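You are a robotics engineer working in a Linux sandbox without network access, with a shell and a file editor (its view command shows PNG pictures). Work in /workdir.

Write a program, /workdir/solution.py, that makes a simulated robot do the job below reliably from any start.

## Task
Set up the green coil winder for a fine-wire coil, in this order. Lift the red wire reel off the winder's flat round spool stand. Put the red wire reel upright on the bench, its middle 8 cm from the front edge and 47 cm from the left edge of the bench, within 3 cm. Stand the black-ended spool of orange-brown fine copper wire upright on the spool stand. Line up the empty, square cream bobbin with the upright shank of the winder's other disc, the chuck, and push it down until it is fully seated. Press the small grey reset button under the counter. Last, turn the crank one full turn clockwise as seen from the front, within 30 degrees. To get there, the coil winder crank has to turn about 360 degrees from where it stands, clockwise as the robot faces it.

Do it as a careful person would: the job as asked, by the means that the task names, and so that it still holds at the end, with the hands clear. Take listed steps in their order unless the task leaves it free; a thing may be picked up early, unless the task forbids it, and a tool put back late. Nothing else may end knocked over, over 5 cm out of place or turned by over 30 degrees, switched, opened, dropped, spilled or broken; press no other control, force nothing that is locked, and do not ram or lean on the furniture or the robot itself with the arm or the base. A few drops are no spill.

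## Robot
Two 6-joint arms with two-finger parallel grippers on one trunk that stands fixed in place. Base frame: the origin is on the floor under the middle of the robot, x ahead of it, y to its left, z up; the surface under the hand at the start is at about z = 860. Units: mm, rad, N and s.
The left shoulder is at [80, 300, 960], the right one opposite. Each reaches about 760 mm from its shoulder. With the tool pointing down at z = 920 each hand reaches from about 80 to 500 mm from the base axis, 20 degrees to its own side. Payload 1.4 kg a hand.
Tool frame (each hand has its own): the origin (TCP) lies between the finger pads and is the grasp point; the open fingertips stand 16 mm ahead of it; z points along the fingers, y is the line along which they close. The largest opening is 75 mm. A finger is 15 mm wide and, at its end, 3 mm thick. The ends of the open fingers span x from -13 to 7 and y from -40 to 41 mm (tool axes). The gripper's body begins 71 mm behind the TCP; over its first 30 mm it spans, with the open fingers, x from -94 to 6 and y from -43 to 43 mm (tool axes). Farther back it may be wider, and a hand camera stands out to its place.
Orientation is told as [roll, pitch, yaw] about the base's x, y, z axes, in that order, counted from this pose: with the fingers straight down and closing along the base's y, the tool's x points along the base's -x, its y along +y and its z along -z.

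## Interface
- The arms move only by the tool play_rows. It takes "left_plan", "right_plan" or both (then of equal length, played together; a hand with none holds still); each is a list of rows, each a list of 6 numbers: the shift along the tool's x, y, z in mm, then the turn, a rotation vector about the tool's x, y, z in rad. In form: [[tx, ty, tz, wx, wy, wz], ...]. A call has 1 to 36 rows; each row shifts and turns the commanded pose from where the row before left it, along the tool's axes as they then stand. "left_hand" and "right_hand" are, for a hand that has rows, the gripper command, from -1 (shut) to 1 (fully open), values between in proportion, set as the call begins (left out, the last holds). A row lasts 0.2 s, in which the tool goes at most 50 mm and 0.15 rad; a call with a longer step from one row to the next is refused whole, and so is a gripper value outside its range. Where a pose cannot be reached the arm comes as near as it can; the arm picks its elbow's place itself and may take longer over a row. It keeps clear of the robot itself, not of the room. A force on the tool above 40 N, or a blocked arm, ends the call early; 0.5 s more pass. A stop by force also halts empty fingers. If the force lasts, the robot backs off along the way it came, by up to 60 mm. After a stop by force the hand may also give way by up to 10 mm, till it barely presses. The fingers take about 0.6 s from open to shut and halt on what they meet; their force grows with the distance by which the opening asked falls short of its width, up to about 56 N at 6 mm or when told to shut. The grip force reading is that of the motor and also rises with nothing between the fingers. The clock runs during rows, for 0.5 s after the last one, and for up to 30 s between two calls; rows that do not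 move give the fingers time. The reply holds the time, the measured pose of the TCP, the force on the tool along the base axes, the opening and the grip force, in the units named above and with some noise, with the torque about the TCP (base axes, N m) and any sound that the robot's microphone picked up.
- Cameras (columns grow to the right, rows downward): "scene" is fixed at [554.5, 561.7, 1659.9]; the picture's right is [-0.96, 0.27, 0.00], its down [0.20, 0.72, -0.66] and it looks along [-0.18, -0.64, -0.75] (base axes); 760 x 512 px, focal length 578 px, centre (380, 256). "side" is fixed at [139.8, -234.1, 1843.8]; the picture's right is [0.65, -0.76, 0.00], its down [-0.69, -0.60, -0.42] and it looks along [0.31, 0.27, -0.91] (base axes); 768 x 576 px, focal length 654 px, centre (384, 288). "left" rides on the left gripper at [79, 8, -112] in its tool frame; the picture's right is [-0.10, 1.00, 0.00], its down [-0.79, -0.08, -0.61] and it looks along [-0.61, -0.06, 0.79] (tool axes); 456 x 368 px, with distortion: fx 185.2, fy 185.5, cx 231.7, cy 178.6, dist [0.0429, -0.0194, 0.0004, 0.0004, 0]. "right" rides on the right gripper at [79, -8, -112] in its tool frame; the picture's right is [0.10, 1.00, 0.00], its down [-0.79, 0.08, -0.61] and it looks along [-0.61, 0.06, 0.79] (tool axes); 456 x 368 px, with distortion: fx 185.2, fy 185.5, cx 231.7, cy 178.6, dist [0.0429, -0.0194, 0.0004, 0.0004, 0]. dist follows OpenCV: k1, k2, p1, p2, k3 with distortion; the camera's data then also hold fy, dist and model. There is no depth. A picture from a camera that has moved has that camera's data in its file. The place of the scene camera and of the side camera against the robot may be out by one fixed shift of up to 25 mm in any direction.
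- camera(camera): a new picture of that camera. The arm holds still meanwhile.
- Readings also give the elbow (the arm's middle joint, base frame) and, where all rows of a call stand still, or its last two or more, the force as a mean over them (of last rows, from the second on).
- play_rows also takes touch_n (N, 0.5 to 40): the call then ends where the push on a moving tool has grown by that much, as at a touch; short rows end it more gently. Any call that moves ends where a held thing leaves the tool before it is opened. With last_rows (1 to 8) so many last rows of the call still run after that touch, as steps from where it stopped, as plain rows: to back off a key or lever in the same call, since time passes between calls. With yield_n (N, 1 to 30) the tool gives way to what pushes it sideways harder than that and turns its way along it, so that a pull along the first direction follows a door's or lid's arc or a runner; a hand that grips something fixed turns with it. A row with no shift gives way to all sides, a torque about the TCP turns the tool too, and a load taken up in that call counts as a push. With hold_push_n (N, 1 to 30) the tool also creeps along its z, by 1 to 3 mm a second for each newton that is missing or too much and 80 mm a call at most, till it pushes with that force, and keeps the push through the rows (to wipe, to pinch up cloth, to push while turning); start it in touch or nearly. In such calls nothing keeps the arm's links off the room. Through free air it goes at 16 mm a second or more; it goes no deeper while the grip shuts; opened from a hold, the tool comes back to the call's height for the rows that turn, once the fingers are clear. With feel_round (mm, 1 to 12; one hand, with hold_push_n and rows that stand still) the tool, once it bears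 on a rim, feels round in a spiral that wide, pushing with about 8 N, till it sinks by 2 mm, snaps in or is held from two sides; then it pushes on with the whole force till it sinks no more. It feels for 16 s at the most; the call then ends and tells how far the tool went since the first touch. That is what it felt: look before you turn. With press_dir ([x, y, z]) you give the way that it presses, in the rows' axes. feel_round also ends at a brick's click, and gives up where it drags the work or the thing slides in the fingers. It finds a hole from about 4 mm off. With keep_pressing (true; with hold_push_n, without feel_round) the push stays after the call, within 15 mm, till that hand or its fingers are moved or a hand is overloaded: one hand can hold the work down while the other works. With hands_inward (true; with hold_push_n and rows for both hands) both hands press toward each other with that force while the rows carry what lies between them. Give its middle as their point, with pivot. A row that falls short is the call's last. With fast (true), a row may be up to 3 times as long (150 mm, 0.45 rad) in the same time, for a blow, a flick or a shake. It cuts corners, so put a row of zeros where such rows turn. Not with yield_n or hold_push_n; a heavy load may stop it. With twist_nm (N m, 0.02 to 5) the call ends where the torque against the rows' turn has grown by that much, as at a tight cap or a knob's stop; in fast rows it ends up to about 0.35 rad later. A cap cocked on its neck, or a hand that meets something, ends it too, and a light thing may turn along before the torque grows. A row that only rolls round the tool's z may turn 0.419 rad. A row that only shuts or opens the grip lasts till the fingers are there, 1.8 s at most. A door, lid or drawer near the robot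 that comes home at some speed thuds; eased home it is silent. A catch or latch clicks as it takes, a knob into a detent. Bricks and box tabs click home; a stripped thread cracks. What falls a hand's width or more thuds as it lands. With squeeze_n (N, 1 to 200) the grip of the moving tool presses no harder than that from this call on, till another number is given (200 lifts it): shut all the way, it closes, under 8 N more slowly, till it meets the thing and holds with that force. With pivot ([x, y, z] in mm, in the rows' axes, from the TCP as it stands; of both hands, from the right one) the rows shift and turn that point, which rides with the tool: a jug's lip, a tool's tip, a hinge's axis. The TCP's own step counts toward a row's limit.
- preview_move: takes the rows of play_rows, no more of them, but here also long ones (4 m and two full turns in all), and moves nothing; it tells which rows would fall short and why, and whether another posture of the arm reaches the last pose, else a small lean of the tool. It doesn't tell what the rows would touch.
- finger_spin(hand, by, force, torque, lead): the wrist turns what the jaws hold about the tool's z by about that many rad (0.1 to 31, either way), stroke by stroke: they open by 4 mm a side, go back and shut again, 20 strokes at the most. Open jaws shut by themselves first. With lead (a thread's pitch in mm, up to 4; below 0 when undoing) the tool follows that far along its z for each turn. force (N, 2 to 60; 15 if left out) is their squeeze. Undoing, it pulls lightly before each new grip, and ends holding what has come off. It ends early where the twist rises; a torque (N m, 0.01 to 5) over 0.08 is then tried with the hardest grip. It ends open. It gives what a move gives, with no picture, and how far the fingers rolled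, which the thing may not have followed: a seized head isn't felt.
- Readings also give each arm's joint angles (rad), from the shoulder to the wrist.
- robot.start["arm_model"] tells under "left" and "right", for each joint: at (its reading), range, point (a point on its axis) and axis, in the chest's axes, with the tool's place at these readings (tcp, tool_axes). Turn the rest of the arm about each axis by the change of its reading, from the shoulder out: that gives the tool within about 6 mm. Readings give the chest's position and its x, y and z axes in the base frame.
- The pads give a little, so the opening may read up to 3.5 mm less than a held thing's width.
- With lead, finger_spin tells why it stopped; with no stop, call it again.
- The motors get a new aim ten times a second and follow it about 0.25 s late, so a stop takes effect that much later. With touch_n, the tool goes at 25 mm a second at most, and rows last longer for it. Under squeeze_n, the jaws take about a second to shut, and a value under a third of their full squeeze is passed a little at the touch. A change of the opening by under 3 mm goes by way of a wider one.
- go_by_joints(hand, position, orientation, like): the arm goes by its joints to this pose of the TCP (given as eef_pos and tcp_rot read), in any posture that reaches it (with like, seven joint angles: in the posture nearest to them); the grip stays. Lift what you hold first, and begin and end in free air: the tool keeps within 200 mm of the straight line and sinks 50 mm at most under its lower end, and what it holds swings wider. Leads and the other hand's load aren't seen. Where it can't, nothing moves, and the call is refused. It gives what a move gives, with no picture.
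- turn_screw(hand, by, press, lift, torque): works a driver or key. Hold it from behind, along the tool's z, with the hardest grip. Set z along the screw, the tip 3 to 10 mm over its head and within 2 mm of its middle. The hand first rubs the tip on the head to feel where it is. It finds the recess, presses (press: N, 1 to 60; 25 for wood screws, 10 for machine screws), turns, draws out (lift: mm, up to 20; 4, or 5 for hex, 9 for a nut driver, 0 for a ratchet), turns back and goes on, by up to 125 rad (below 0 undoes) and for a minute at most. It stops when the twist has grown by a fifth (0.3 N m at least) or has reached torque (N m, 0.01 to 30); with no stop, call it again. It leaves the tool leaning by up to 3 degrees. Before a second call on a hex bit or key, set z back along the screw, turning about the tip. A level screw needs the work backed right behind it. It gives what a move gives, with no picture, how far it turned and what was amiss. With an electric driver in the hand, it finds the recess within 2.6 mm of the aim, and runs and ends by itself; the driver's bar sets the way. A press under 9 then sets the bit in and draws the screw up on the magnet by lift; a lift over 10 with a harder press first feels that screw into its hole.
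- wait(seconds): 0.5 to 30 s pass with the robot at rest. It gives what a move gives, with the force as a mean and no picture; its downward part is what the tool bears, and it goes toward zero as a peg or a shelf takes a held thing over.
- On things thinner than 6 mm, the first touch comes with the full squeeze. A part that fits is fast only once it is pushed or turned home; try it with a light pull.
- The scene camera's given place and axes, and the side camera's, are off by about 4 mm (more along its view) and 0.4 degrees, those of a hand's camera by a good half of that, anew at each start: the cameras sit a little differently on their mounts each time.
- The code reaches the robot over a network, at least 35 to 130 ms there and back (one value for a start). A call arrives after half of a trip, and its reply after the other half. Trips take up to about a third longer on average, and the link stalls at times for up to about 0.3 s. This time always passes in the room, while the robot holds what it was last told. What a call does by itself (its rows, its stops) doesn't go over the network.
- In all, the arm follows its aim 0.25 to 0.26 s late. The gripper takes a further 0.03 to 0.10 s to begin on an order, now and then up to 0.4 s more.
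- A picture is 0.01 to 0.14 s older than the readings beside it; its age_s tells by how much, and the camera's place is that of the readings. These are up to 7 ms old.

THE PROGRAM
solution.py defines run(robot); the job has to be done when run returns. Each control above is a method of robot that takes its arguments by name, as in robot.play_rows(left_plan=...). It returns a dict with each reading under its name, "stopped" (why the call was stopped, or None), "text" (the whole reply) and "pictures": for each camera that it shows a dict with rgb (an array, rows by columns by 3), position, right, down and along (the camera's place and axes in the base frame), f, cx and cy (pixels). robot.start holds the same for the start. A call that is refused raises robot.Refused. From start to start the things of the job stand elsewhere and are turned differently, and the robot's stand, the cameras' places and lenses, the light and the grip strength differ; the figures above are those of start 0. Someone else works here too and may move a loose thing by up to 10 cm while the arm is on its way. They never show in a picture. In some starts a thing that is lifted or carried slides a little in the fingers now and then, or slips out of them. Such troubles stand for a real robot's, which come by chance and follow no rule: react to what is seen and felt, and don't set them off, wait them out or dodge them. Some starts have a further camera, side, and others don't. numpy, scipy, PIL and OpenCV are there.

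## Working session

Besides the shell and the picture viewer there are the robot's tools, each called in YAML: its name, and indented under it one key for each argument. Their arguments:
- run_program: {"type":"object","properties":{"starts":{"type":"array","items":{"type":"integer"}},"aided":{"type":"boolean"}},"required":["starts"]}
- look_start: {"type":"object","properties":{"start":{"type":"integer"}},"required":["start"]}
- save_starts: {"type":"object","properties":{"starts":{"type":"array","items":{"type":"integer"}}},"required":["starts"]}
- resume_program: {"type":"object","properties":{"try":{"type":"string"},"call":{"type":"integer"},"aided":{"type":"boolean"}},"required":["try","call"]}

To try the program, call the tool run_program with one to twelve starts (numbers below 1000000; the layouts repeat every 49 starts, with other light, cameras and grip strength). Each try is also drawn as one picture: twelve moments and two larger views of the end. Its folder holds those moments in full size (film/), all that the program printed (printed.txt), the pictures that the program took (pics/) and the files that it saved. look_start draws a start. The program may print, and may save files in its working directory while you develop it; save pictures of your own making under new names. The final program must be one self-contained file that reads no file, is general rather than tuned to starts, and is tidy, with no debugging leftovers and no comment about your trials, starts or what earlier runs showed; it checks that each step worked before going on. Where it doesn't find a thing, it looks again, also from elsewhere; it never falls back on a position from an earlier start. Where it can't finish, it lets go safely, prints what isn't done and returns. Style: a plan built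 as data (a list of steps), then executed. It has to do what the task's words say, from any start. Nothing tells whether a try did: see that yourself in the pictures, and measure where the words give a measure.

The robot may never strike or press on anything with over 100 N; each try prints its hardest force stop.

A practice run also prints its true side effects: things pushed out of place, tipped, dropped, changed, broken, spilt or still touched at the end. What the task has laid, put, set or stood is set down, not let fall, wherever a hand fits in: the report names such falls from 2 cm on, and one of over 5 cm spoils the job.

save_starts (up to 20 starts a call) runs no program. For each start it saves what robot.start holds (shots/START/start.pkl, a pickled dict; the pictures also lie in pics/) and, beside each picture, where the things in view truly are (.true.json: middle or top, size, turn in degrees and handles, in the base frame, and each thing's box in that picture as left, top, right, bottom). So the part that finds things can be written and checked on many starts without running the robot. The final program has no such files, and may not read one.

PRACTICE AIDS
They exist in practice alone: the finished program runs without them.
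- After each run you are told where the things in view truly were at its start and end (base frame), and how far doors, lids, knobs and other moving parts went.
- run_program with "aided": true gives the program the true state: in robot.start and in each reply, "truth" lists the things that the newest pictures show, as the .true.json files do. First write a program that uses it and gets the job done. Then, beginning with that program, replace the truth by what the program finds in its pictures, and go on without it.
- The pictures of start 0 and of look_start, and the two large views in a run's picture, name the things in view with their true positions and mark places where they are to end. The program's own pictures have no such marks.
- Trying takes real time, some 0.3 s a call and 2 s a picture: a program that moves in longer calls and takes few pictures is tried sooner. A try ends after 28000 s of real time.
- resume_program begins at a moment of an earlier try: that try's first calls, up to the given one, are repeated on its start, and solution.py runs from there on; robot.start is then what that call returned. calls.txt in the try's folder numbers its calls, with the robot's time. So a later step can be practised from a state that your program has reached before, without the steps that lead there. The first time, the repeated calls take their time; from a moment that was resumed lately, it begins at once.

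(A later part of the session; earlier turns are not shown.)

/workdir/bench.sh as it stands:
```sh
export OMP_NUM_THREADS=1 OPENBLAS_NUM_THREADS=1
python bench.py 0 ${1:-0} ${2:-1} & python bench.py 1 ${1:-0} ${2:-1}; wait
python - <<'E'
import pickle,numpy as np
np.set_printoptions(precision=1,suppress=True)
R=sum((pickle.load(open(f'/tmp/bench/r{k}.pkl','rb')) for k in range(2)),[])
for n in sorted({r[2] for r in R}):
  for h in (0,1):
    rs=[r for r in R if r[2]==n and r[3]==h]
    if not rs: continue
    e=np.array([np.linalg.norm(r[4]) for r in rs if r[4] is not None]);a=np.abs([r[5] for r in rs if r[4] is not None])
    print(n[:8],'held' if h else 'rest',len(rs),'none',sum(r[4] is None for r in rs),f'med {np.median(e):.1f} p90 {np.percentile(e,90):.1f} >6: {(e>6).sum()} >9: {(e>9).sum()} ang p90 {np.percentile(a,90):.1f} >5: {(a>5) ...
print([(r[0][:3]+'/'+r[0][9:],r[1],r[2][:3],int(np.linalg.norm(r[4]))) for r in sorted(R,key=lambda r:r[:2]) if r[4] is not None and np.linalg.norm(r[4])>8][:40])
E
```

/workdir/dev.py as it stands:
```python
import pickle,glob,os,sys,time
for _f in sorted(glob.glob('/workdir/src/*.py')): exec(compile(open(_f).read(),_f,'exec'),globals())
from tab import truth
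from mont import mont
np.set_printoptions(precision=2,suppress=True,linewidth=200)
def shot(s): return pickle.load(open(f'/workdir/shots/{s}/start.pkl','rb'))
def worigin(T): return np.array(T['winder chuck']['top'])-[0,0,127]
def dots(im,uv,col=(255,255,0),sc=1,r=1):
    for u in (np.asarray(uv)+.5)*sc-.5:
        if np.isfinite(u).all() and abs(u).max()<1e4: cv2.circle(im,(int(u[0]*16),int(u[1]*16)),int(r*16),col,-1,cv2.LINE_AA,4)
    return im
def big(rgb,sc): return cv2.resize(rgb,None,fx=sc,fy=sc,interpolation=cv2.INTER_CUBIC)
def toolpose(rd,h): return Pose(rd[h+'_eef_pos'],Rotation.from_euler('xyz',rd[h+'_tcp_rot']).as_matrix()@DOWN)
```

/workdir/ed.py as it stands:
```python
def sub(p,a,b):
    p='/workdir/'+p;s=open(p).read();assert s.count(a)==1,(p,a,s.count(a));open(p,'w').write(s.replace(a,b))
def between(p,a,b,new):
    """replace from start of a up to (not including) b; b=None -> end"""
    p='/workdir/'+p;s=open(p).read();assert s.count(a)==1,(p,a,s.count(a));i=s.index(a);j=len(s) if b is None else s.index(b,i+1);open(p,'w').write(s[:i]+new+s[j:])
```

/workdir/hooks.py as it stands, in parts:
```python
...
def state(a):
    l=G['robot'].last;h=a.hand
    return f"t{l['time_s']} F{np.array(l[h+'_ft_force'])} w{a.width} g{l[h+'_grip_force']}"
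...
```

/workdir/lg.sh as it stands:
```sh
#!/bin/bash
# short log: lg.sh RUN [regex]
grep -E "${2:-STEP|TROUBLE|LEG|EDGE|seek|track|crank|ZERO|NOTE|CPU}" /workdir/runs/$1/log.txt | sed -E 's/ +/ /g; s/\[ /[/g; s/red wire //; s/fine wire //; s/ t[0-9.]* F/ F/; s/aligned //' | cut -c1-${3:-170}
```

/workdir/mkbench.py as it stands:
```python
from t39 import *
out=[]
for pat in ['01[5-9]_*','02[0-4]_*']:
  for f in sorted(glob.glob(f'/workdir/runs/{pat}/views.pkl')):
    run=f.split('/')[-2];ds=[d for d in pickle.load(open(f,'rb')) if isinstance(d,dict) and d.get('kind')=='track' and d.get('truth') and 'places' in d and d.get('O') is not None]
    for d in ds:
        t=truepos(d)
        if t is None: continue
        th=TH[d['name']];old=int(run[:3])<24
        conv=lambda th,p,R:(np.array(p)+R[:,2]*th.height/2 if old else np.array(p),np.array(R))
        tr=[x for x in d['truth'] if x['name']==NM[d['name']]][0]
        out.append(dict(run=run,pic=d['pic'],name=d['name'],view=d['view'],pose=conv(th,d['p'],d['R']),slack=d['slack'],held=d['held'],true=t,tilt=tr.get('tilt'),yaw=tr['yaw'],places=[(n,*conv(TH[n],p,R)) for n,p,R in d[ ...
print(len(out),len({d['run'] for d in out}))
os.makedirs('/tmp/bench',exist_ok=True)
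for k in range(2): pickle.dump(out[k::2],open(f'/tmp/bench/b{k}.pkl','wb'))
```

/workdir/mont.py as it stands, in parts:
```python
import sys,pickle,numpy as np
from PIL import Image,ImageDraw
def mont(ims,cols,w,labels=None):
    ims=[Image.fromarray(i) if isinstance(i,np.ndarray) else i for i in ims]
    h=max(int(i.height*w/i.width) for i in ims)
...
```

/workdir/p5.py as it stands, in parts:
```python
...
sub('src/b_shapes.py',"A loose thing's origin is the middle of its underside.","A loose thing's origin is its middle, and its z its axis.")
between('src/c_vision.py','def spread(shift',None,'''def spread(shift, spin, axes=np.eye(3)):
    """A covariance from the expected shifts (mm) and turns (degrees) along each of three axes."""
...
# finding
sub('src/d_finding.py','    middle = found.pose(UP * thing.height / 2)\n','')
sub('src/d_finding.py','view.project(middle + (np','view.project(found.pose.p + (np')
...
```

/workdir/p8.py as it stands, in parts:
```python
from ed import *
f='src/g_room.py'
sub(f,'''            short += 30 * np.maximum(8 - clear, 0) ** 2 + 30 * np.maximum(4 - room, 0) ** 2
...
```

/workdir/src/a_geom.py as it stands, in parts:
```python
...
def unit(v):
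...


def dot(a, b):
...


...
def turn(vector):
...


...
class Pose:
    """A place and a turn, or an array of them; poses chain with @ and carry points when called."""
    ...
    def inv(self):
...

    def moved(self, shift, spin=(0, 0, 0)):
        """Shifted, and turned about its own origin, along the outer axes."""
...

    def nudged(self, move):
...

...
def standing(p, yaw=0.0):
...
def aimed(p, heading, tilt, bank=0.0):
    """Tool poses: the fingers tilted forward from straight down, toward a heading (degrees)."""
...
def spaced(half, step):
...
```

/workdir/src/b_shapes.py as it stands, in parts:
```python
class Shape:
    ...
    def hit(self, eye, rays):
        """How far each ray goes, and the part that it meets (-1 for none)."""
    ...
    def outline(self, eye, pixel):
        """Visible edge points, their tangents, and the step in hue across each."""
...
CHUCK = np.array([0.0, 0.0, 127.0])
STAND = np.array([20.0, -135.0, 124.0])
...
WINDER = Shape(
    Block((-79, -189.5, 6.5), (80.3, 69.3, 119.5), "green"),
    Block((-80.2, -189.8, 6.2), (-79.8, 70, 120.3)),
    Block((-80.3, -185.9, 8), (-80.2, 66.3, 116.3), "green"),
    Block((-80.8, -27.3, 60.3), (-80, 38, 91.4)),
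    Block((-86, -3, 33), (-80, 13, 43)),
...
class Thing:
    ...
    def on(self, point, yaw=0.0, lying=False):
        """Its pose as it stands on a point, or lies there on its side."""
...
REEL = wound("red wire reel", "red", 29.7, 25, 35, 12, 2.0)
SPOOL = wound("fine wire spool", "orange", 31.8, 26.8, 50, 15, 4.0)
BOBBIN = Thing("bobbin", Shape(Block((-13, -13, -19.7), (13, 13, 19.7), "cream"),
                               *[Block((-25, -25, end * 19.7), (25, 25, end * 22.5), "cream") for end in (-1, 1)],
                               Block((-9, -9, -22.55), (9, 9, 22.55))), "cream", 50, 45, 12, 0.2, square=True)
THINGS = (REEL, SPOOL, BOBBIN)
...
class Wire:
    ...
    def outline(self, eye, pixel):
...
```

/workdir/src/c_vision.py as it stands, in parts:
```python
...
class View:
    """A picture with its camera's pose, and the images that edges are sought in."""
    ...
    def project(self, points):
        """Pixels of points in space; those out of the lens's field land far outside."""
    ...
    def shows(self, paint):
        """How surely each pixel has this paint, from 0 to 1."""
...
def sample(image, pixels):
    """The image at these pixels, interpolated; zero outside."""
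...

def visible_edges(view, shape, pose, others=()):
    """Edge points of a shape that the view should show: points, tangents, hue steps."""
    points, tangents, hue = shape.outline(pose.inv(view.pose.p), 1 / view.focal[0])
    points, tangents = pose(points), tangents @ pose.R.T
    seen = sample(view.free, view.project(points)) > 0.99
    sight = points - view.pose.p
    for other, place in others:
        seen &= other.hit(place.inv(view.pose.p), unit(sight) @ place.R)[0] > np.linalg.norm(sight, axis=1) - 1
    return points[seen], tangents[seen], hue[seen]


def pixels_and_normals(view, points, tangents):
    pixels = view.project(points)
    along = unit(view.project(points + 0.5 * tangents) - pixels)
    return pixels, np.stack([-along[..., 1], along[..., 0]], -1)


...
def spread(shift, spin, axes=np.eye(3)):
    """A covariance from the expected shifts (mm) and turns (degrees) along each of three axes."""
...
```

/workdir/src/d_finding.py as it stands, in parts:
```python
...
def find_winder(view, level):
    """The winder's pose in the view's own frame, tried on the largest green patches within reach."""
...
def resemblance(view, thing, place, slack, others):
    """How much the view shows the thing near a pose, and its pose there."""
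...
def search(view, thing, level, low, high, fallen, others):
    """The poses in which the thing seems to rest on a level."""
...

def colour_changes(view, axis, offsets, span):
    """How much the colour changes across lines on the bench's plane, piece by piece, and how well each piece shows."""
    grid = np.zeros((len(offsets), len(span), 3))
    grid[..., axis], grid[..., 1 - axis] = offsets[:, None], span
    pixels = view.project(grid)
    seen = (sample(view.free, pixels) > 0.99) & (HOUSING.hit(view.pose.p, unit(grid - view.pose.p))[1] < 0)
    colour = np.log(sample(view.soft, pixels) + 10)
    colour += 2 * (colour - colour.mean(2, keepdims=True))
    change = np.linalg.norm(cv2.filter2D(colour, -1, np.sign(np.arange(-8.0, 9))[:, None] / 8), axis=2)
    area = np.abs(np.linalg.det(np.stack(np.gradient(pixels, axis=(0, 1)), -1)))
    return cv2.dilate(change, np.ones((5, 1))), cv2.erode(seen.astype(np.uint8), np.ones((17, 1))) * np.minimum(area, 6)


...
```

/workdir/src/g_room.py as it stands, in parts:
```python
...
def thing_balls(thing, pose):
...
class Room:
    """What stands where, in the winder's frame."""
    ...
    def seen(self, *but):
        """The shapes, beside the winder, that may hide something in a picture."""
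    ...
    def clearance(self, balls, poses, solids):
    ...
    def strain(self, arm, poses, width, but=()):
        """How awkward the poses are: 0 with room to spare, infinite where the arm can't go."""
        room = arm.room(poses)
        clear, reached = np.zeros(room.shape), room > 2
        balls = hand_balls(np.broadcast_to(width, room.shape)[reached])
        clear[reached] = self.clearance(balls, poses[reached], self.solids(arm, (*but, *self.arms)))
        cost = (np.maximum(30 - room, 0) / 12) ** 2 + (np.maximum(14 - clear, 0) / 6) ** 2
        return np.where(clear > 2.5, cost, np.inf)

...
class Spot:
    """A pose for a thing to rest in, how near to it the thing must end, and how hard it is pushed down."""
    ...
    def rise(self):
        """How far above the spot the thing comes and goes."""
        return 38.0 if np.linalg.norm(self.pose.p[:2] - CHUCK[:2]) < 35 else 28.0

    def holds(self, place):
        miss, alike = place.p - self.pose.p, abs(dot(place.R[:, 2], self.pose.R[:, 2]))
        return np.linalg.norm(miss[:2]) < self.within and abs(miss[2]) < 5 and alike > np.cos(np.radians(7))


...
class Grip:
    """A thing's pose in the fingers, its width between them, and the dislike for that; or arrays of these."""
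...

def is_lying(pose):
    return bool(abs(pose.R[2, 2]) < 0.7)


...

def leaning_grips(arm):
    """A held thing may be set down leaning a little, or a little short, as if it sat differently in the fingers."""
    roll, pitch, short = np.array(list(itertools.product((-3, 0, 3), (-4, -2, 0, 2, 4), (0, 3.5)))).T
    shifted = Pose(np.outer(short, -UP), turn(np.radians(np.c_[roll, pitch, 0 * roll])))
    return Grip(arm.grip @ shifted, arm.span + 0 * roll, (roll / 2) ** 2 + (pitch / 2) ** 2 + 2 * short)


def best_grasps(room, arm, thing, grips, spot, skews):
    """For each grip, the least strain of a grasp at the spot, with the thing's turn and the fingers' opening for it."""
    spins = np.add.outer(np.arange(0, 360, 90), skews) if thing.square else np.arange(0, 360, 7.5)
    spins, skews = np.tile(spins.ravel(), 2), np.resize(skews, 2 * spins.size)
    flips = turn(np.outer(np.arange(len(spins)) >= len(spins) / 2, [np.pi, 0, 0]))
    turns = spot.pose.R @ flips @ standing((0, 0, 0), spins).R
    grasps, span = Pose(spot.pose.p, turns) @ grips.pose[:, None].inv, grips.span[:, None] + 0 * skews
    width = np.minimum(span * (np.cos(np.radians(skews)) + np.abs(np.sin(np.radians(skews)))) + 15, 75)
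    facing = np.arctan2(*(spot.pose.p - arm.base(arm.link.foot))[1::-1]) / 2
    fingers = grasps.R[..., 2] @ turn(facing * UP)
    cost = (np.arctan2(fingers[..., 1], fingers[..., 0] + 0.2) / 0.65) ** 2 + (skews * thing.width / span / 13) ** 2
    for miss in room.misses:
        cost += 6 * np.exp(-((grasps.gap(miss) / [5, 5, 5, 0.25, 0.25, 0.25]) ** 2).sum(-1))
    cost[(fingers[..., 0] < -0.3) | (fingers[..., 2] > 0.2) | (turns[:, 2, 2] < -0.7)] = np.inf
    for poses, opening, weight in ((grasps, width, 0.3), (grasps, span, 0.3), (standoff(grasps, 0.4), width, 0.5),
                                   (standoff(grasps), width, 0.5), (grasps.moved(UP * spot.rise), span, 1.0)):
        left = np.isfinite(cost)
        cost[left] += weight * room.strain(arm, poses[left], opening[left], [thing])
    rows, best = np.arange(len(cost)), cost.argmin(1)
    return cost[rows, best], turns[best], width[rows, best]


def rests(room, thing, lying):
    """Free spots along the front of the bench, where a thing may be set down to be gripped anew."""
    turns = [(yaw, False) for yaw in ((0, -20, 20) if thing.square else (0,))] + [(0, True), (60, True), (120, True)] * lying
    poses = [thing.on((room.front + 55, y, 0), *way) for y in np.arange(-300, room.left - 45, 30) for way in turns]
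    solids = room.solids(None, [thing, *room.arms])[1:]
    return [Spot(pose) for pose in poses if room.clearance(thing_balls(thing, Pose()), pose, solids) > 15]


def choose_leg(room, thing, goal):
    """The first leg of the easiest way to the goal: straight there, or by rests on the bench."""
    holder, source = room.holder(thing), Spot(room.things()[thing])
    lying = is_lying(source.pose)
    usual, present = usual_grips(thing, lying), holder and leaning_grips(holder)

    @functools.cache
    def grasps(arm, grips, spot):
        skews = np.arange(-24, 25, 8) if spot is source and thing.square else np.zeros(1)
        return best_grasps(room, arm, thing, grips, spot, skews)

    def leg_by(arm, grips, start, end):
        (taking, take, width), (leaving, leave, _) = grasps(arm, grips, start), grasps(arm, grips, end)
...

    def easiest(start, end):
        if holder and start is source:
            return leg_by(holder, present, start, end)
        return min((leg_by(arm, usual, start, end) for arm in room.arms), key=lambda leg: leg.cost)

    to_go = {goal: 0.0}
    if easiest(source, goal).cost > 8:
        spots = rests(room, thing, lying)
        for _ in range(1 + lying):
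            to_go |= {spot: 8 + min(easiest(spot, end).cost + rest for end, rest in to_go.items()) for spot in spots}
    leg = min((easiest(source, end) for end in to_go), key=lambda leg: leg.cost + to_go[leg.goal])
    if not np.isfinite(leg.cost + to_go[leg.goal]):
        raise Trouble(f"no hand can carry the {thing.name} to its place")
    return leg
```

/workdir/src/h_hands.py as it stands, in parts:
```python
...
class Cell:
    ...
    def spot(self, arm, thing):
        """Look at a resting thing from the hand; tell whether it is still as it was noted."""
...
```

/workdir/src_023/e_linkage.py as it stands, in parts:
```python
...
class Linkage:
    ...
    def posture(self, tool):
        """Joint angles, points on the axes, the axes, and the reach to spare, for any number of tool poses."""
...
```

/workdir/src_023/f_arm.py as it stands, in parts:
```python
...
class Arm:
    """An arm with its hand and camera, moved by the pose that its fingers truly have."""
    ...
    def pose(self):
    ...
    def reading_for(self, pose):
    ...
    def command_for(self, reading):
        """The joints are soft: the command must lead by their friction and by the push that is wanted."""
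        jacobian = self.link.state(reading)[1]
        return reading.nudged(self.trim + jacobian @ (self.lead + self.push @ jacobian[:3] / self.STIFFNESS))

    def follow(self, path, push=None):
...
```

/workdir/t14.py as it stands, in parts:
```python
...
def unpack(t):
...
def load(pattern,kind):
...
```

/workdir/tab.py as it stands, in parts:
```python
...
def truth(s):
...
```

View /workdir/v/a.png

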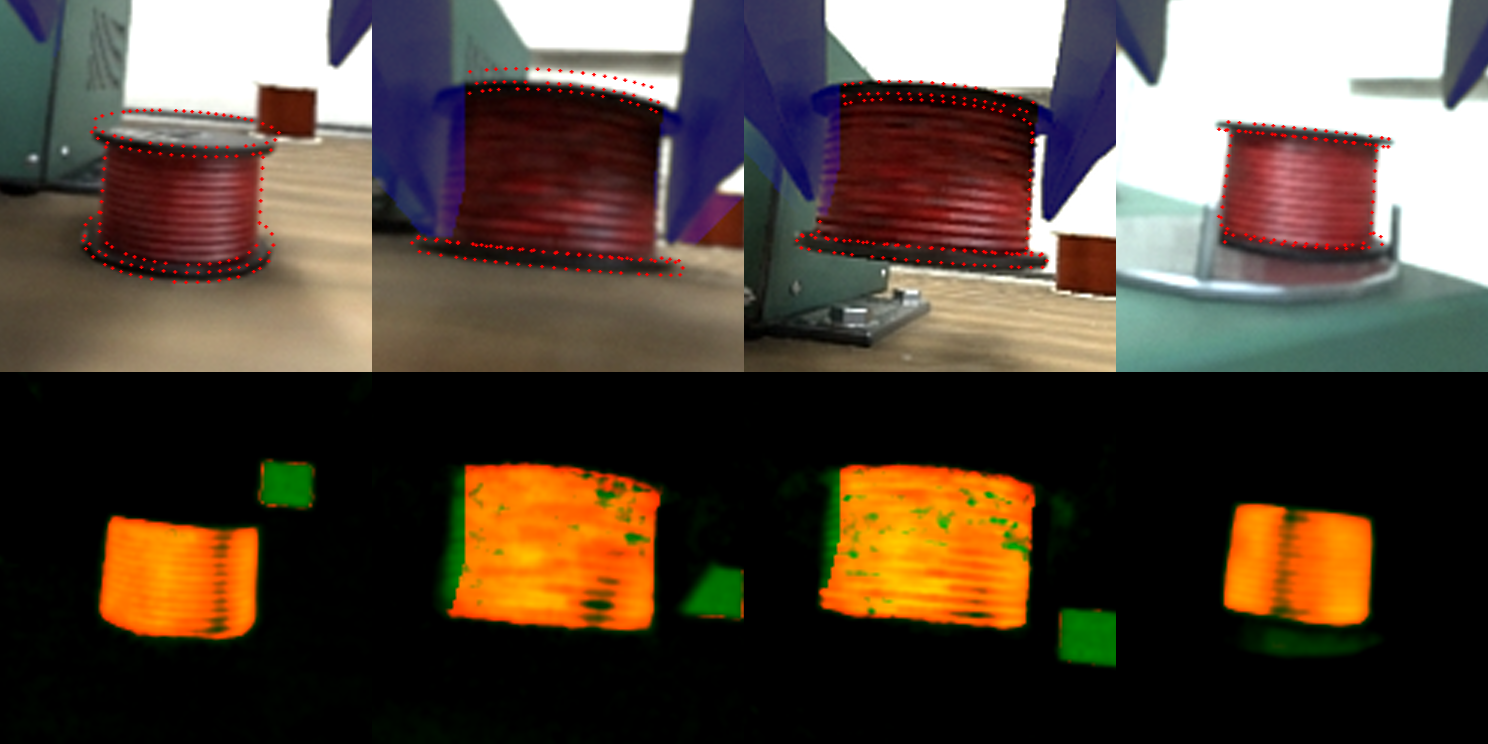

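```bash
cd /workdir; cat > t9.py <<'EOF'
from dev import *
exec(os.environ.get('MOD',''),sys.modules['dev'].__dict__)
N={'insulated wire reel':REEL,'fine copper wire spool':SPOOL,'coil bobbin':BOBBIN}
res=[]
for s in range(int(sys.argv[1]),49,2):
    st=shot(s);T=truth(s);O=worigin(T)
    for c in('scene','side'):
        if c in st['pictures']:
            v=View(st['pictures'][c]);f=find_winder(v,860);v.pose=f.pose.inv@v.pose
            if f.support<.48: continue
            for n,th in N.items():
                p=np.array(T[n]['centre'])-O;others=[(WINDER,Pose())];good=0;bad=0;err=np.nan
                for area in [(STAND[2], (-100, -210), (100, 90)), (0, (-230, -500), (420, 240))]:
                    for P in search(v,th,*area,False,others):
                        sc=resemblance(v,th,P,spread((5,5,3),(3,3,6)),others)[0];e=np.linalg.norm(P.p-p)
                        if e<20: good=max(good,sc);err=e
                        else: bad=max(bad,sc)
                res.append((s,c,th.name,good,bad,err))
pickle.dump(res,open(f'/tmp/bench/d{sys.argv[1]}.pkl','wb'))
EOF
cat > t9.sh <<'EOF'
export OMP_NUM_THREADS=1 OPENBLAS_NUM_THREADS=1
python t9.py 0 & python t9.py 1; wait
python - <<'E'
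import pickle,numpy as np
np.set_printoptions(precision=2,suppress=True,linewidth=200)
R=sum((pickle.load(open(f'/tmp/bench/d{k}.pkl','rb')) for k in range(2)),[])
for n in sorted({r[2] for r in R}):
    g,b,e=np.array([r[3:] for r in R if r[2]==n]).T
    print(n[:8],len(g),'missed',(g==0).sum(),'good pct',np.percentile(g[g>0],[0,10,50]),'false',np.sort(b)[::-1][:6],'err',np.nanpercentile(e,[50,90,100]))
E
EOF
chmod +x t9.sh; time ./t9.sh;  MOD="_e=View.edge_strength;View.edge_strength=lambda s,p,n,h,v:_e(s,p,n,h,False)" ./t9.sh
```

```text
bobbin 93 missed 31 good pct [0.32 0.55 0.78] false [0.75 0.52 0.52 0.5  0.48 0.46] err [2.14 3.15 3.82]
fine wir 93 missed 30 good pct [0.32 0.45 0.66] false [0.36 0.34 0.32 0.31 0.3  0.  ] err [1.43 2.8  4.33]
red wire 93 missed 6 good pct [0.57 0.61 0.71] false [0.61 0.57 0.54 0.51 0.43 0.  ] err [ 1.58  3.12 10.6 ]
Still running in the background as job /tmp/bash_jobs.1000/40fe1339efa8 (pid 3045).
real	6m53.815s
user	12m20.673s
sys	0m12.754s
```

```bash
cd /workdir; tail -3 /tmp/bash_jobs.1000/40fe1339efa8/stdout; python - <<'EOF'
import pickle,numpy as np
R=sum((pickle.load(open(f'/tmp/bench/d{k}.pkl','rb')) for k in range(2)),[])
print([(r[0],r[1],r[2][:3],round(r[3],2),round(r[4],2)) for r in R if r[4]>.42])
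EOF
```

```text
bobbin 93 missed 31 good pct [0.32 0.55 0.78] false [0.75 0.52 0.52 0.5  0.48 0.46] err [2.14 3.15 3.82]
fine wir 93 missed 29 good pct [0.33 0.49 0.72] false [0.42 0.41 0.39 0.39 0.39 0.38] err [1.34 3.43 5.33]
red wire 93 missed 6 good pct [0.54 0.61 0.7 ] false [0.63 0.53 0.51 0.5  0.43 0.  ] err [ 1.73  4.44 10.75]
[(12, 'scene', 'bob', np.float64(0.86), np.float64(0.44)), (14, 'side', 'red', np.float64(0.61), np.float64(0.51)), (28, 'side', 'bob', 0, np.float64(0.48)), (30, 'scene', 'bob', np.float64(0.77), np.float64(0.45)), (34, 'side', 'bob', np.float64(0.81), np.float64(0.52)), (38, 'side', 'red', np.float64(0.69), np.float64(0.63)), (40, 'side', 'bob', np.float64(0.83), np.float64(0.52)), (44, 'side', 'red', np.float64(0.68), np.float64(0.43)), (46, 'side', 'bob', np.float64(0.77), np.float64(0.5)), (48, 'side', 'bob', 0, np.float64(0.46)), (3, 'side', 'red', np.float64(0.61), np.float64(0.53)), (27, 'side', 'bob', 0, np.float64(0.43)), (29, 'scene', 'bob', 0, np.float64(0.75)), (31, 'side', 'red', np.float64(0.54), np.float64(0.5))]
```

```bash
cd /workdir; cat > t41.py <<'EOF'
from t12 import *
def undump(f):
    d=pickle.load(open(f,'rb'));r=R();r.start=d['start'];arms=[Arm(r,h) for h in('left','right')]
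    for a,(m,c,an,bp,bR,fp,rp,rR) in zip(arms,d['arms']):
        a.calibration.mean,a.calibration.covariance,a.calibration.angles=m,c,an;a.base=Pose(bp,bR);a.fingers=Pose(fp);a.reading=Pose(rp,rR)
    room=Room(arms);room.front,room.left=-210,220;room.places={t:Pose(p,Rm) for n,p,Rm in d['places'] for t in THINGS if t.name==n}
    return room
if __name__=='__main__':
    room=undump('runs/024_start115/leg_bobb.pkl');a=room.arms[0]
    for z in (164,180,195,201,206,212):
        P=aimed(np.array([-3.5,.7,z]),-15.3,43.2,-2.4);rd=a.reading_for(P);an,_,_,sp=a.link.posture(rd)
        print(z,a.room(P),sp,np.degrees(an))
    print(np.degrees(a.link.low),np.degrees(a.link.high),a.link.lengths)
EOF
python t41.py;  ./lg.sh 024_start115 "LEG|track| go " 200 | grep -B3 -A12 "lean 19.4" | cut -c1-175
```

```text
164 29.12950716176323 29.404261261080876 [-24.65 -53.31  38.87  55.44   4.64  -7.32]
180 19.724667460401918 20.03881480457386 [-24.65 -51.51  32.04  60.47   4.64  -7.32]
195 10.439338827195968 10.885884608134234 [-24.65 -48.76  23.58  66.18   4.65  -7.33]
201 6.823170705399889 7.117741735314553 [-24.65 -47.09  19.05  69.04   4.65  -7.33]
206 3.7755266307561897 3.913312534554507 [-24.65 -45.13  14.12  72.     4.65  -7.33]
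212 0.0781723130401133 -0.1414934858230481 [-24.66 -38.76   0.    79.75   4.66  -7.34]
[-173.01 -178.    -11.76  -74.23  -88.   -118.01] [147.99  28.   161.24 101.77  88.   117.99] [ 20.   263.99 252.31  73.99]
 l go 1 to [-76.2 158.1 33.3 10.3 54.9 0.3] miss [-0. -0.2 0.2] [0. 0.1 -0. ] F[-0.5 0.8 0. ] w48.3 g58.9 
 l go 6 to [-76.2 158.1 65.3 10.3 54.9 0.3] miss [0.1 0.4 -2.4] [0.1 0.2 0.1] F[2.3 -0.3 -1.3] w48.3 g59.0 
 l go 1 to [-76.2 158.1 65.3 10.3 54.9 0.3] miss [-0.2 -0.6 -2.3] [0.1 0.2 -0. ] F[0.2 1.3 -2.4] w48.3 g59.1 
 track bobbin sup 0.83 n 157 like 0.00 [-70.2 161.4 48.3] yaw 10.3 lean 19.4 moved [6.1 2.2 -3.8] TRUE mid [-69. 160. 48.] yaw -78.0 tilt 20
LEG bobbin left cost 0.0 hand [-1.3 -0.5 15.2 0.6 35.7 -4.2] grasp [-75.8 158.6 62.2 10.3 54.6 0.5] leave [-156.4 149.5 37.7 0.6 35.7 -4.2] to [-155.2 150. 22.5] yaw 0.0 lean 
 l go 6 to [-156.4 149.5 69.7 0.6 35.7 -4.2] miss [-0.1 2.2 -3.6] [0.2 0.2 0.4] F[2.9 -0.2 0.2] w48.3 g58.5 
 track bobbin sup 0.65 n 130 like 0.00 [-157.5 151.2 50.8] yaw 0.4 lean 0.3 moved [-0.3 0. 0.2] TRUE mid [-155. 149. 50.] yaw -89.0 tilt 0
 l go 2 to [-156.2 149.5 69.4 0.2 35.6 -4.4] miss [1.6 1.4 -0.1] [0.3 -0.4 0.3] F[-4. 0.6 -1.1] w48.3 g58.9 
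 track bobbin sup 0.66 n 135 like 0.00 [-154.1 151.2 54.6] yaw 0.6 lean 0.3 moved [-0.2 0.1 0.2] TRUE mid [-152. 150. 54.] yaw -89.0 tilt 0
 l go 9 to [-156. 149.5 37.3 -0.1 35.6 -4.4] miss [1.8 2. 0.8] [-0.2 -0.6 0.4] F[-0.7 0.3 3.5] w48.3 g59.1 
 l go 1 to [-156. 149.5 37.3 -0.1 35.6 -4.4] miss [1.5 0.9 0.5] [-0. -0.6 0.1] F[-1.2 0.5 3.4] w48.3 g58.7 
 track bobbin sup 0.70 n 136 like 0.00 [-153.8 151.7 23.2] yaw 0.2 lean 0.7 moved [0. 0.1 -0. ] TRUE mid [-151. 151. 23.] yaw -90.0 tilt 1
 l go 1 to [-154.7 151.1 38. 0. 36.1 -4.5] miss [1.2 0.2 0.5] [0.1 -0. 0.2] F[-2.1 -0.3 1.1] w48.3 g58.9 
 l go 13 to [-188.5 155. 101.5 0.2 36.4 -4.2] miss [-0.5 1. -4.9] [0.2 0.1 0.3] F[0.8 -0.3 -1.9] w65.3 g0.1 
 track bobbin sup 0.67 n 111 like 0.00 [-154. 152.5 25.2] yaw 0.5 lean 0.4 moved [-1.4 0.6 1.4] TRUE mid [-150. 151. 22.] yaw -90.0 tilt 0
LEG bobbin left cost 0.1 hand [-0. -0. 10.5 -0. 55. 0. ] grasp [-153.9 152.5 35.7 0.5 54.6 0.1] leave [-0. 0. 160. -14.4 55. 0. ] to [0. 0. 149.5] yaw -14.4 lean 0.0
```

```bash
cd /workdir; cat > t42.py <<'EOF'
from dev import *
N={'insulated wire reel':REEL,'fine copper wire spool':SPOOL,'coil bobbin':BOBBIN}
rows={n:[] for n in N}
for s in range(0,49,2):
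    st=shot(s);T=truth(s);O=worigin(T)
    for c in('scene','side'):
        if c in st['pictures']:
            v=View(st['pictures'][c]);js=[x for x in __import__('json').load(open(glob.glob(f'shots/{s}/pics/*{c}.true.json')[0]))] if 0 else None
            for n in N:
                u=v.project(np.array(T[n]['centre'],float)+[0,0,10]).astype(int)
                if len(rows[n])<24 and 30<u[0]<v.rgb.shape[1]-30 and 30<u[1]<v.rgb.shape[0]-30 and v.shows(N[n].paint)[u[1]-25:u[1]+25,u[0]-25:u[0]+25].sum()>80:
                    rows[n].append(big(v.rgb[u[1]-30:u[1]+30,u[0]-30:u[0]+30].astype(np.uint8),2.5))
im=np.vstack([np.hstack(r[k:k+12]) for r in rows.values() for k in (0,12) if len(r)>=k+12])
cv2.imwrite('v/a.png',im[...,::-1])
EOF
python t42.py
```

```text
(no output)
```

View /workdir/v/a.png

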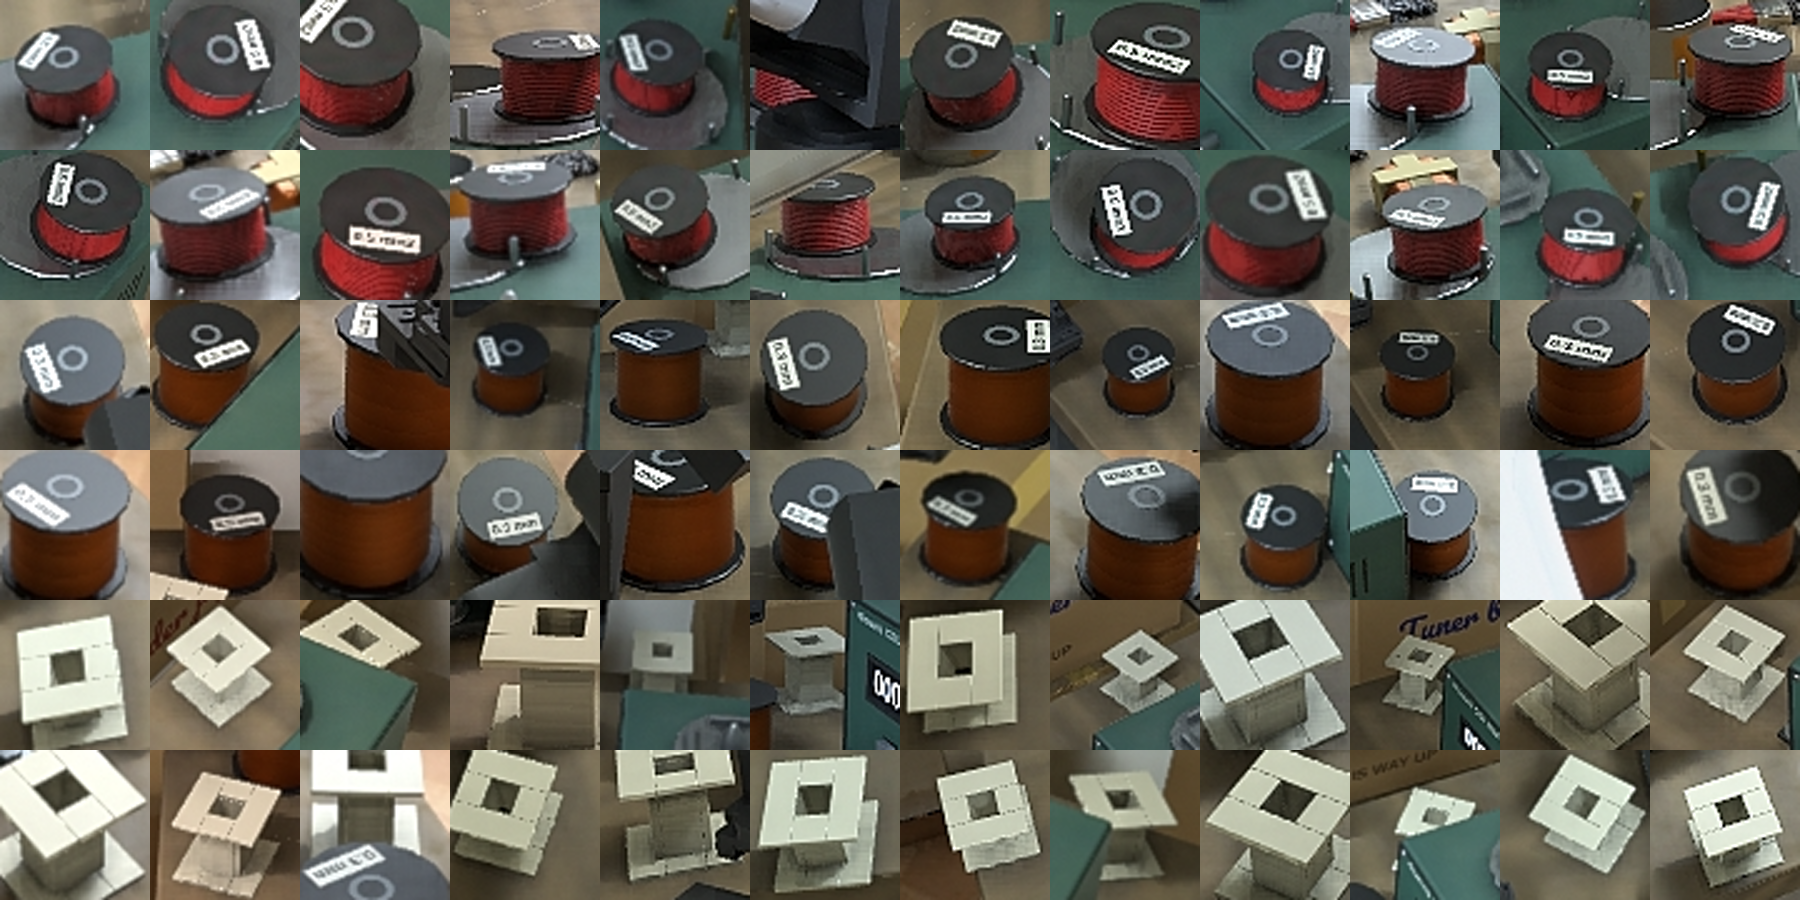

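```bash
cd /workdir; python - <<'EOF'
from dev import *
import collections
D=collections.defaultdict(list)
for s in range(49):
    T=truth(s);O=worigin(T)
    for n,t in T.items():
        if 'centre' in t and 'size' in t and not any(k in n for k in('winder','drawer')): D[n].append(np.r_[np.array(t['centre'])-O,t['size'][:3]])
for n,a in D.items():
    a=np.array(a);print(f'{n[:26]:26s}',len(a),'x',a[:,0].min(),a[:,0].max(),'y',a[:,1].min(),a[:,1].max(),'z',a[:,2].max(),'size',a[0,3:])
print(np.sort(np.array(D['new field coil'])[:,1])[::-1][:12])
EOF
```

```text
insulated wire reel        49 x -46.0 47.0 y -154.0 -82.0 z 141.0 size [60. 60. 35.]
fine copper wire spool     49 x -180.0 -73.0 y -25.0 189.0 z 25.0 size [64. 64. 50.]
coil bobbin                49 x -172.0 154.0 y 68.0 201.0 z 22.0 size [50. 50. 45.]
new field coil             49 x -156.0 -53.0 y -450.0 -398.0 z 16.0 size [74. 64. 33.]
varnish tin                48 x 4.0 107.0 y -450.0 -398.0 z 30.0 size [80. 80. 60.]
varnish brush              48 x -56.0 47.0 y -560.0 -508.0 z 7.0 size [176.  41.  13.]
[-398. -399. -399. -402. -404. -409. -410. -410. -411. -411. -411. -411.]
```

```bash
cd /workdir; cat > t43.py <<'EOF'
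from bench import *
L=[]
for k in range(2):
  for d in pickle.load(open(f'/tmp/bench/b{k}.pkl','rb')):
    v=unpack(d['view']);th=TH[d['name']];P=Pose(*d['pose']);room=Room([]);room.front=-210;room.places={TH[n]:Pose(p,R) for n,p,R in d['places']}
    n=len(visible_edges(v,th.shape,P,[(WINDER,Pose()),*room.seen(th)])[0]);L.append((n,d['run'][:3]+'/'+d['run'][9:],d['pic'],th.name[:3],d['held'],int(v.pose.p[2])))
L.sort();print(L[:40])
EOF
python t43.py
```

```text
[(38, '024/112', 33, 'fin', False, 34), (48, '024/113', 46, 'red', True, -23), (49, '024/113', 51, 'red', True, -23), (53, '024/113', 27, 'red', True, -22), (53, '024/113', 31, 'red', True, -23), (53, '024/113', 41, 'red', True, -23), (53, '024/113', 55, 'red', True, -23), (54, '023/3', 39, 'red', True, -5), (54, '024/113', 59, 'red', True, -22), (55, '024/113', 23, 'red', True, -22), (56, '024/113', 36, 'red', True, -22), (57, '024/113', 63, 'red', True, -23), (58, '024/115', 18, 'red', True, -1), (60, '018/3', 14, 'red', True, 0), (60, '024/112', 37, 'fin', False, 33), (64, '023/3', 50, 'fin', True, 104), (64, '023/3', 68, 'bob', True, 102), (65, '018/3', 26, 'fin', True, 106), (65, '021/88', 15, 'red', True, -1), (69, '023/104', 14, 'red', True, -1), (74, '018/3', 44, 'bob', True, 111), (85, '021/68', 13, 'red', True, 0), (88, '024/112', 38, 'fin', True, 64), (97, '024/112', 32, 'fin', False, 83), (97, '024/112', 36, 'fin', False, 80), (100, '023/3', 65, 'bob', False, -20), (101, '024/115', 10, 'red', True, 155), (103, '018/3', 15, 'red', False, 36), (103, '018/3', 41, 'bob', False, -8), (104, '018/3', 35, 'bob', False, -10), (104, '023/3', 42, 'fin', False, -14), (105, '015/23', 7, 'red', False, 181), (105, '023/3', 13, 'red', False, 156), (107, '023/111', 8, 'red', False, 176), (108, '023/104', 8, 'red', False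, 173), (109, '023/100', 8, 'red', False, 179), (109, '023/3', 64, 'bob', False, 4), (109, '024/113', 64, 'red', False, 3), (109, '024/114', 8, 'red', False, 154), (109, '024/115', 8, 'red', False, 168)]
```

```bash
cd /workdir; cat > p9.py <<'EOF'
from ed import *
f='src/f_arm.py'
sub(f,'''        """The joints are soft: the command must lead by their friction and by the push that is wanted."""
        jacobian = self.link.state(reading)[1]
        return reading.nudged(self.trim + jacobian @ (self.lead + self.push @ jacobian[:3] / self.STIFFNESS))
''','''        """The soft joints need a command that leads by their friction and by the push. It never stretches the arm fully."""
        jacobian = self.link.state(reading)[1]
        command = reading.nudged(self.trim + jacobian @ (self.lead + self.push @ jacobian[:3] / self.STIFFNESS))
        return command.moved(max(3 - self.link.posture(command)[3], 0) * unit(self.link.foot - command.p))
''')
f='src/g_room.py'
sub(f,'''        cost = (np.maximum(30 - room, 0) / 12) ** 2 + (np.maximum(14 - clear, 0) / 6) ** 2
''','''        cost = (np.maximum(30 - room, 0) / 12) ** 2 + (np.maximum(12 - room, 0) / 3) ** 2 + (np.maximum(14 - clear, 0) / 6) ** 2
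''')
sub(f,'''        return 38.0 if np.linalg.norm(self.pose.p[:2] - CHUCK[:2]) < 35 else 28.0''','''        return 40.0 if np.linalg.norm(self.pose.p[:2] - CHUCK[:2]) < 35 else 32.0''')
sub(f,"miss, alike = place.p - self.pose.p, abs(dot(place.R[:, 2], self.pose.R[:, 2]))","miss, alike = place.p - self.pose.p, dot(place.R[:, 2], self.pose.R[:, 2])")
between(f,'def is_lying(','def leaning_grips(','''def is_upright(pose):
    return bool(pose.R[2, 2] > 0.7)


def usual_grips(thing, toppled):
    """Grips across the top flange, or by the wall of the bobbin's hole for a tight corner; more for what has toppled."""
    top, tilts = thing.height / 2 - thing.depth, np.r_[30:60:5, 60:70:2.5, 70:91:5]
    grips = [(0, 0, top + high, tilt, 0, thing.width, (high / 5) ** 2) for high in (0, 4, 8) for tilt in tilts]
    if thing.square:
        grips += [(-7.3, side, 30.5, tilt, 0, 16, 14) for side in (-17, 17) for tilt in tilts if 45 <= tilt <= 70]
    if toppled:
        grips += [(0, 0, top + 4, tilt, 0, thing.width, 1) for tilt in (-60, -45, -30, 0, 15, 100)]
        grips += [(0, 0, -top - 4, tilt, 180, thing.width, 1) for tilt in (-60, -45, -30, 30, 45, 60, 75, 90)]
        grips += [(-8 * np.sin(angle), -8 * np.cos(angle), 0, np.degrees(angle), 90, thing.height, 3)
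                  for angle in np.radians([0, 45])]
    x, y, z, tilt, bank, span, dislike = np.array(grips).T
    return Grip(aimed(np.c_[x, y, z], 0, tilt, bank).inv, span, dislike + np.minimum(((tilt - 50) / 25) ** 2, 3))


''')
sub(f,'''    spins, skews = np.tile(spins.ravel(), 2), np.resize(skews, 2 * spins.size)
    flips = turn(np.outer(np.arange(len(spins)) >= len(spins) / 2, [np.pi, 0, 0]))
    turns = spot.pose.R @ flips @ standing((0, 0, 0), spins).R
''','''    turns, skews = spot.pose.R @ standing((0, 0, 0), spins.ravel()).R, np.resize(skews, spins.size)
''')
sub(f," | (fingers[..., 2] > 0.2) | (turns[:, 2, 2] < -0.7)]"," | (fingers[..., 2] > 0.2)]")
between(f,'def rests(','def choose_leg(','''def rests(room, thing, toppled):
    """Free spots along the front of the bench, where a thing may be set down to be gripped anew."""
    points = [(room.front + 55, y, 0) for y in np.arange(-300, room.left - 45, 30)]
    poses = [thing.on(point, yaw) for point in points for yaw in ((0, -20, 20) if thing.square else (0,))]
    if toppled:
        poses += [thing.on(point, yaw, lying=True) for point in points[::2] for yaw in range(0, 360, 60)]
    solids = room.solids(None, [thing, *room.arms])[1:]
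    return [Spot(pose) for pose in poses if room.clearance(thing_balls(thing, Pose()), pose, solids) > 15]


''')
sub(f,'''    lying = is_lying(source.pose)
    usual, present = usual_grips(thing, lying), holder and leaning_grips(holder)''','''    toppled = not is_upright(source.pose)
    usual, present = usual_grips(thing, toppled), holder and leaning_grips(holder)''')
sub(f,'''        spots = rests(room, thing, lying)
        for _ in range(1 + lying):''','''        spots = rests(room, thing, toppled)
        for _ in range(1 + toppled):''')
f='src/d_finding.py'
sub(f,'''def colour_changes(''','''def label_vote(view, thing, place, others):
    """1 if the view shows the label to be on the end that the pose has as its top, -1 if on the other, else 0."""
    facing = unit(view.pose.p - place.p) @ place.R[:, 2]
    ring = [(r * np.cos(a), r * np.sin(a), np.sign(facing) * thing.height / 2) for r in (13, 17, 21) for a in spaced(np.pi, 0.1)]
    if thing.square or abs(facing) < 0.35 or not in_sight(view, place(ring), others).all():
        return 0
    dark, bright = np.percentile(sample(view.soft, view.project(place(ring))).mean(1) + 20, [40, 92])
    return np.sign(facing) * (int(bright > 1.3 * dark) - int(bright < 1.15 * dark))


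def colour_changes(''')
f='src/c_vision.py'
between(f,'def visible_edges(','def pixels_and_normals(','''def in_sight(view, points, others):
    """Which of the points are in the picture, and hidden neither by the gripper nor by the other shapes."""
    seen, sight = sample(view.free, view.project(points)) > 0.99, points - view.pose.p
    for other, place in others:
        seen &= other.hit(place.inv(view.pose.p), unit(sight) @ place.R)[0] > np.linalg.norm(sight, axis=1) - 1
    return seen


def visible_edges(view, shape, pose, others=()):
    """Edge points of a shape that the view should show: points, tangents, hue steps."""
    points, tangents, hue = shape.outline(pose.inv(view.pose.p), 1 / view.focal[0])
    seen = in_sight(view, pose(points), others)
    return pose(points[seen]), tangents[seen] @ pose.R.T, hue[seen]


''')
EOF
python p9.py; cat > t44.py <<'EOF'
from dev import *
N={'insulated wire reel':REEL,'fine copper wire spool':SPOOL}
def ratio(view,thing,place):
    facing = unit(view.pose.p - place.p) @ place.R[:, 2]
    ring = [(r * np.cos(a), r * np.sin(a), np.sign(facing) * thing.height / 2) for r in (13, 17, 21) for a in spaced(np.pi, 0.1)]
    dark, bright = np.percentile(sample(view.soft, view.project(place(ring))).mean(1) + 20, [40, 92]);return bright/dark,facing
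if __name__=='__main__':
  out=[]
  for s in range(int(sys.argv[1]),49,2):
    st=shot(s);T=truth(s);O=worigin(T)
    for c in('scene','side'):
        if c in st['pictures']:
            v=View(st['pictures'][c]);f=find_winder(v,860);v.pose=f.pose.inv@v.pose
            if f.support<.48: continue
            for n,th in N.items():
                sc,P=resemblance(v,th,Pose(np.array(T[n]['centre'])-O),spread((5,5,3),(3,3,6)),[(WINDER,Pose())])
                if sc>.3: out.append((*np.round(ratio(v,th,P),2),label_vote(v,th,P,[(WINDER,Pose())]),s,c,th.name[:3]))
  out.sort();print(len(out),[tuple(map(str,o)) for o in out[:10]])
EOF
export OMP_NUM_THREADS=1; python t44.py 0 & python t44.py 1; wait
```

```text
75 [('1.21', '0.27', '0', '13', 'side', 'red'), ('1.28', '0.44', '0.0', '21', 'side', 'red'), ('1.36', '0.49', '1.0', '9', 'side', 'red'), ('1.37', '0.44', '1.0', '1', 'side', 'red'), ('1.39', '0.59', '0', '9', 'side', 'fin'), ('1.4', '0.41', '1.0', '7', 'side', 'red'), ('1.4', '0.83', '1.0', '17', 'scene', 'fin'), ('1.42', '0.41', '1.0', '13', 'side', 'fin'), ('1.46', '0.81', '1.0', '13', 'scene', 'fin'), ('1.47', '0.37', '1.0', '15', 'side', 'red')]
83 [('1.19', '0.39', '0.0', '8', 'side', 'red'), ('1.23', '0.95', '0.0', '30', 'side', 'fin'), ('1.25', '0.94', '0.0', '32', 'side', 'fin'), ('1.34', '0.29', '0', '16', 'side', 'red'), ('1.56', '0.64', '1.0', '12', 'side', 'fin'), ('1.58', '0.44', '1.0', '20', 'side', 'red'), ('1.59', '0.87', '1.0', '16', 'scene', 'fin'), ('1.64', '0.48', '1.0', '12', 'side', 'red'), ('1.68', '0.55', '1.0', '48', 'side', 'fin'), ('1.69', '0.32', '0', '48', 'side', 'red')]
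```

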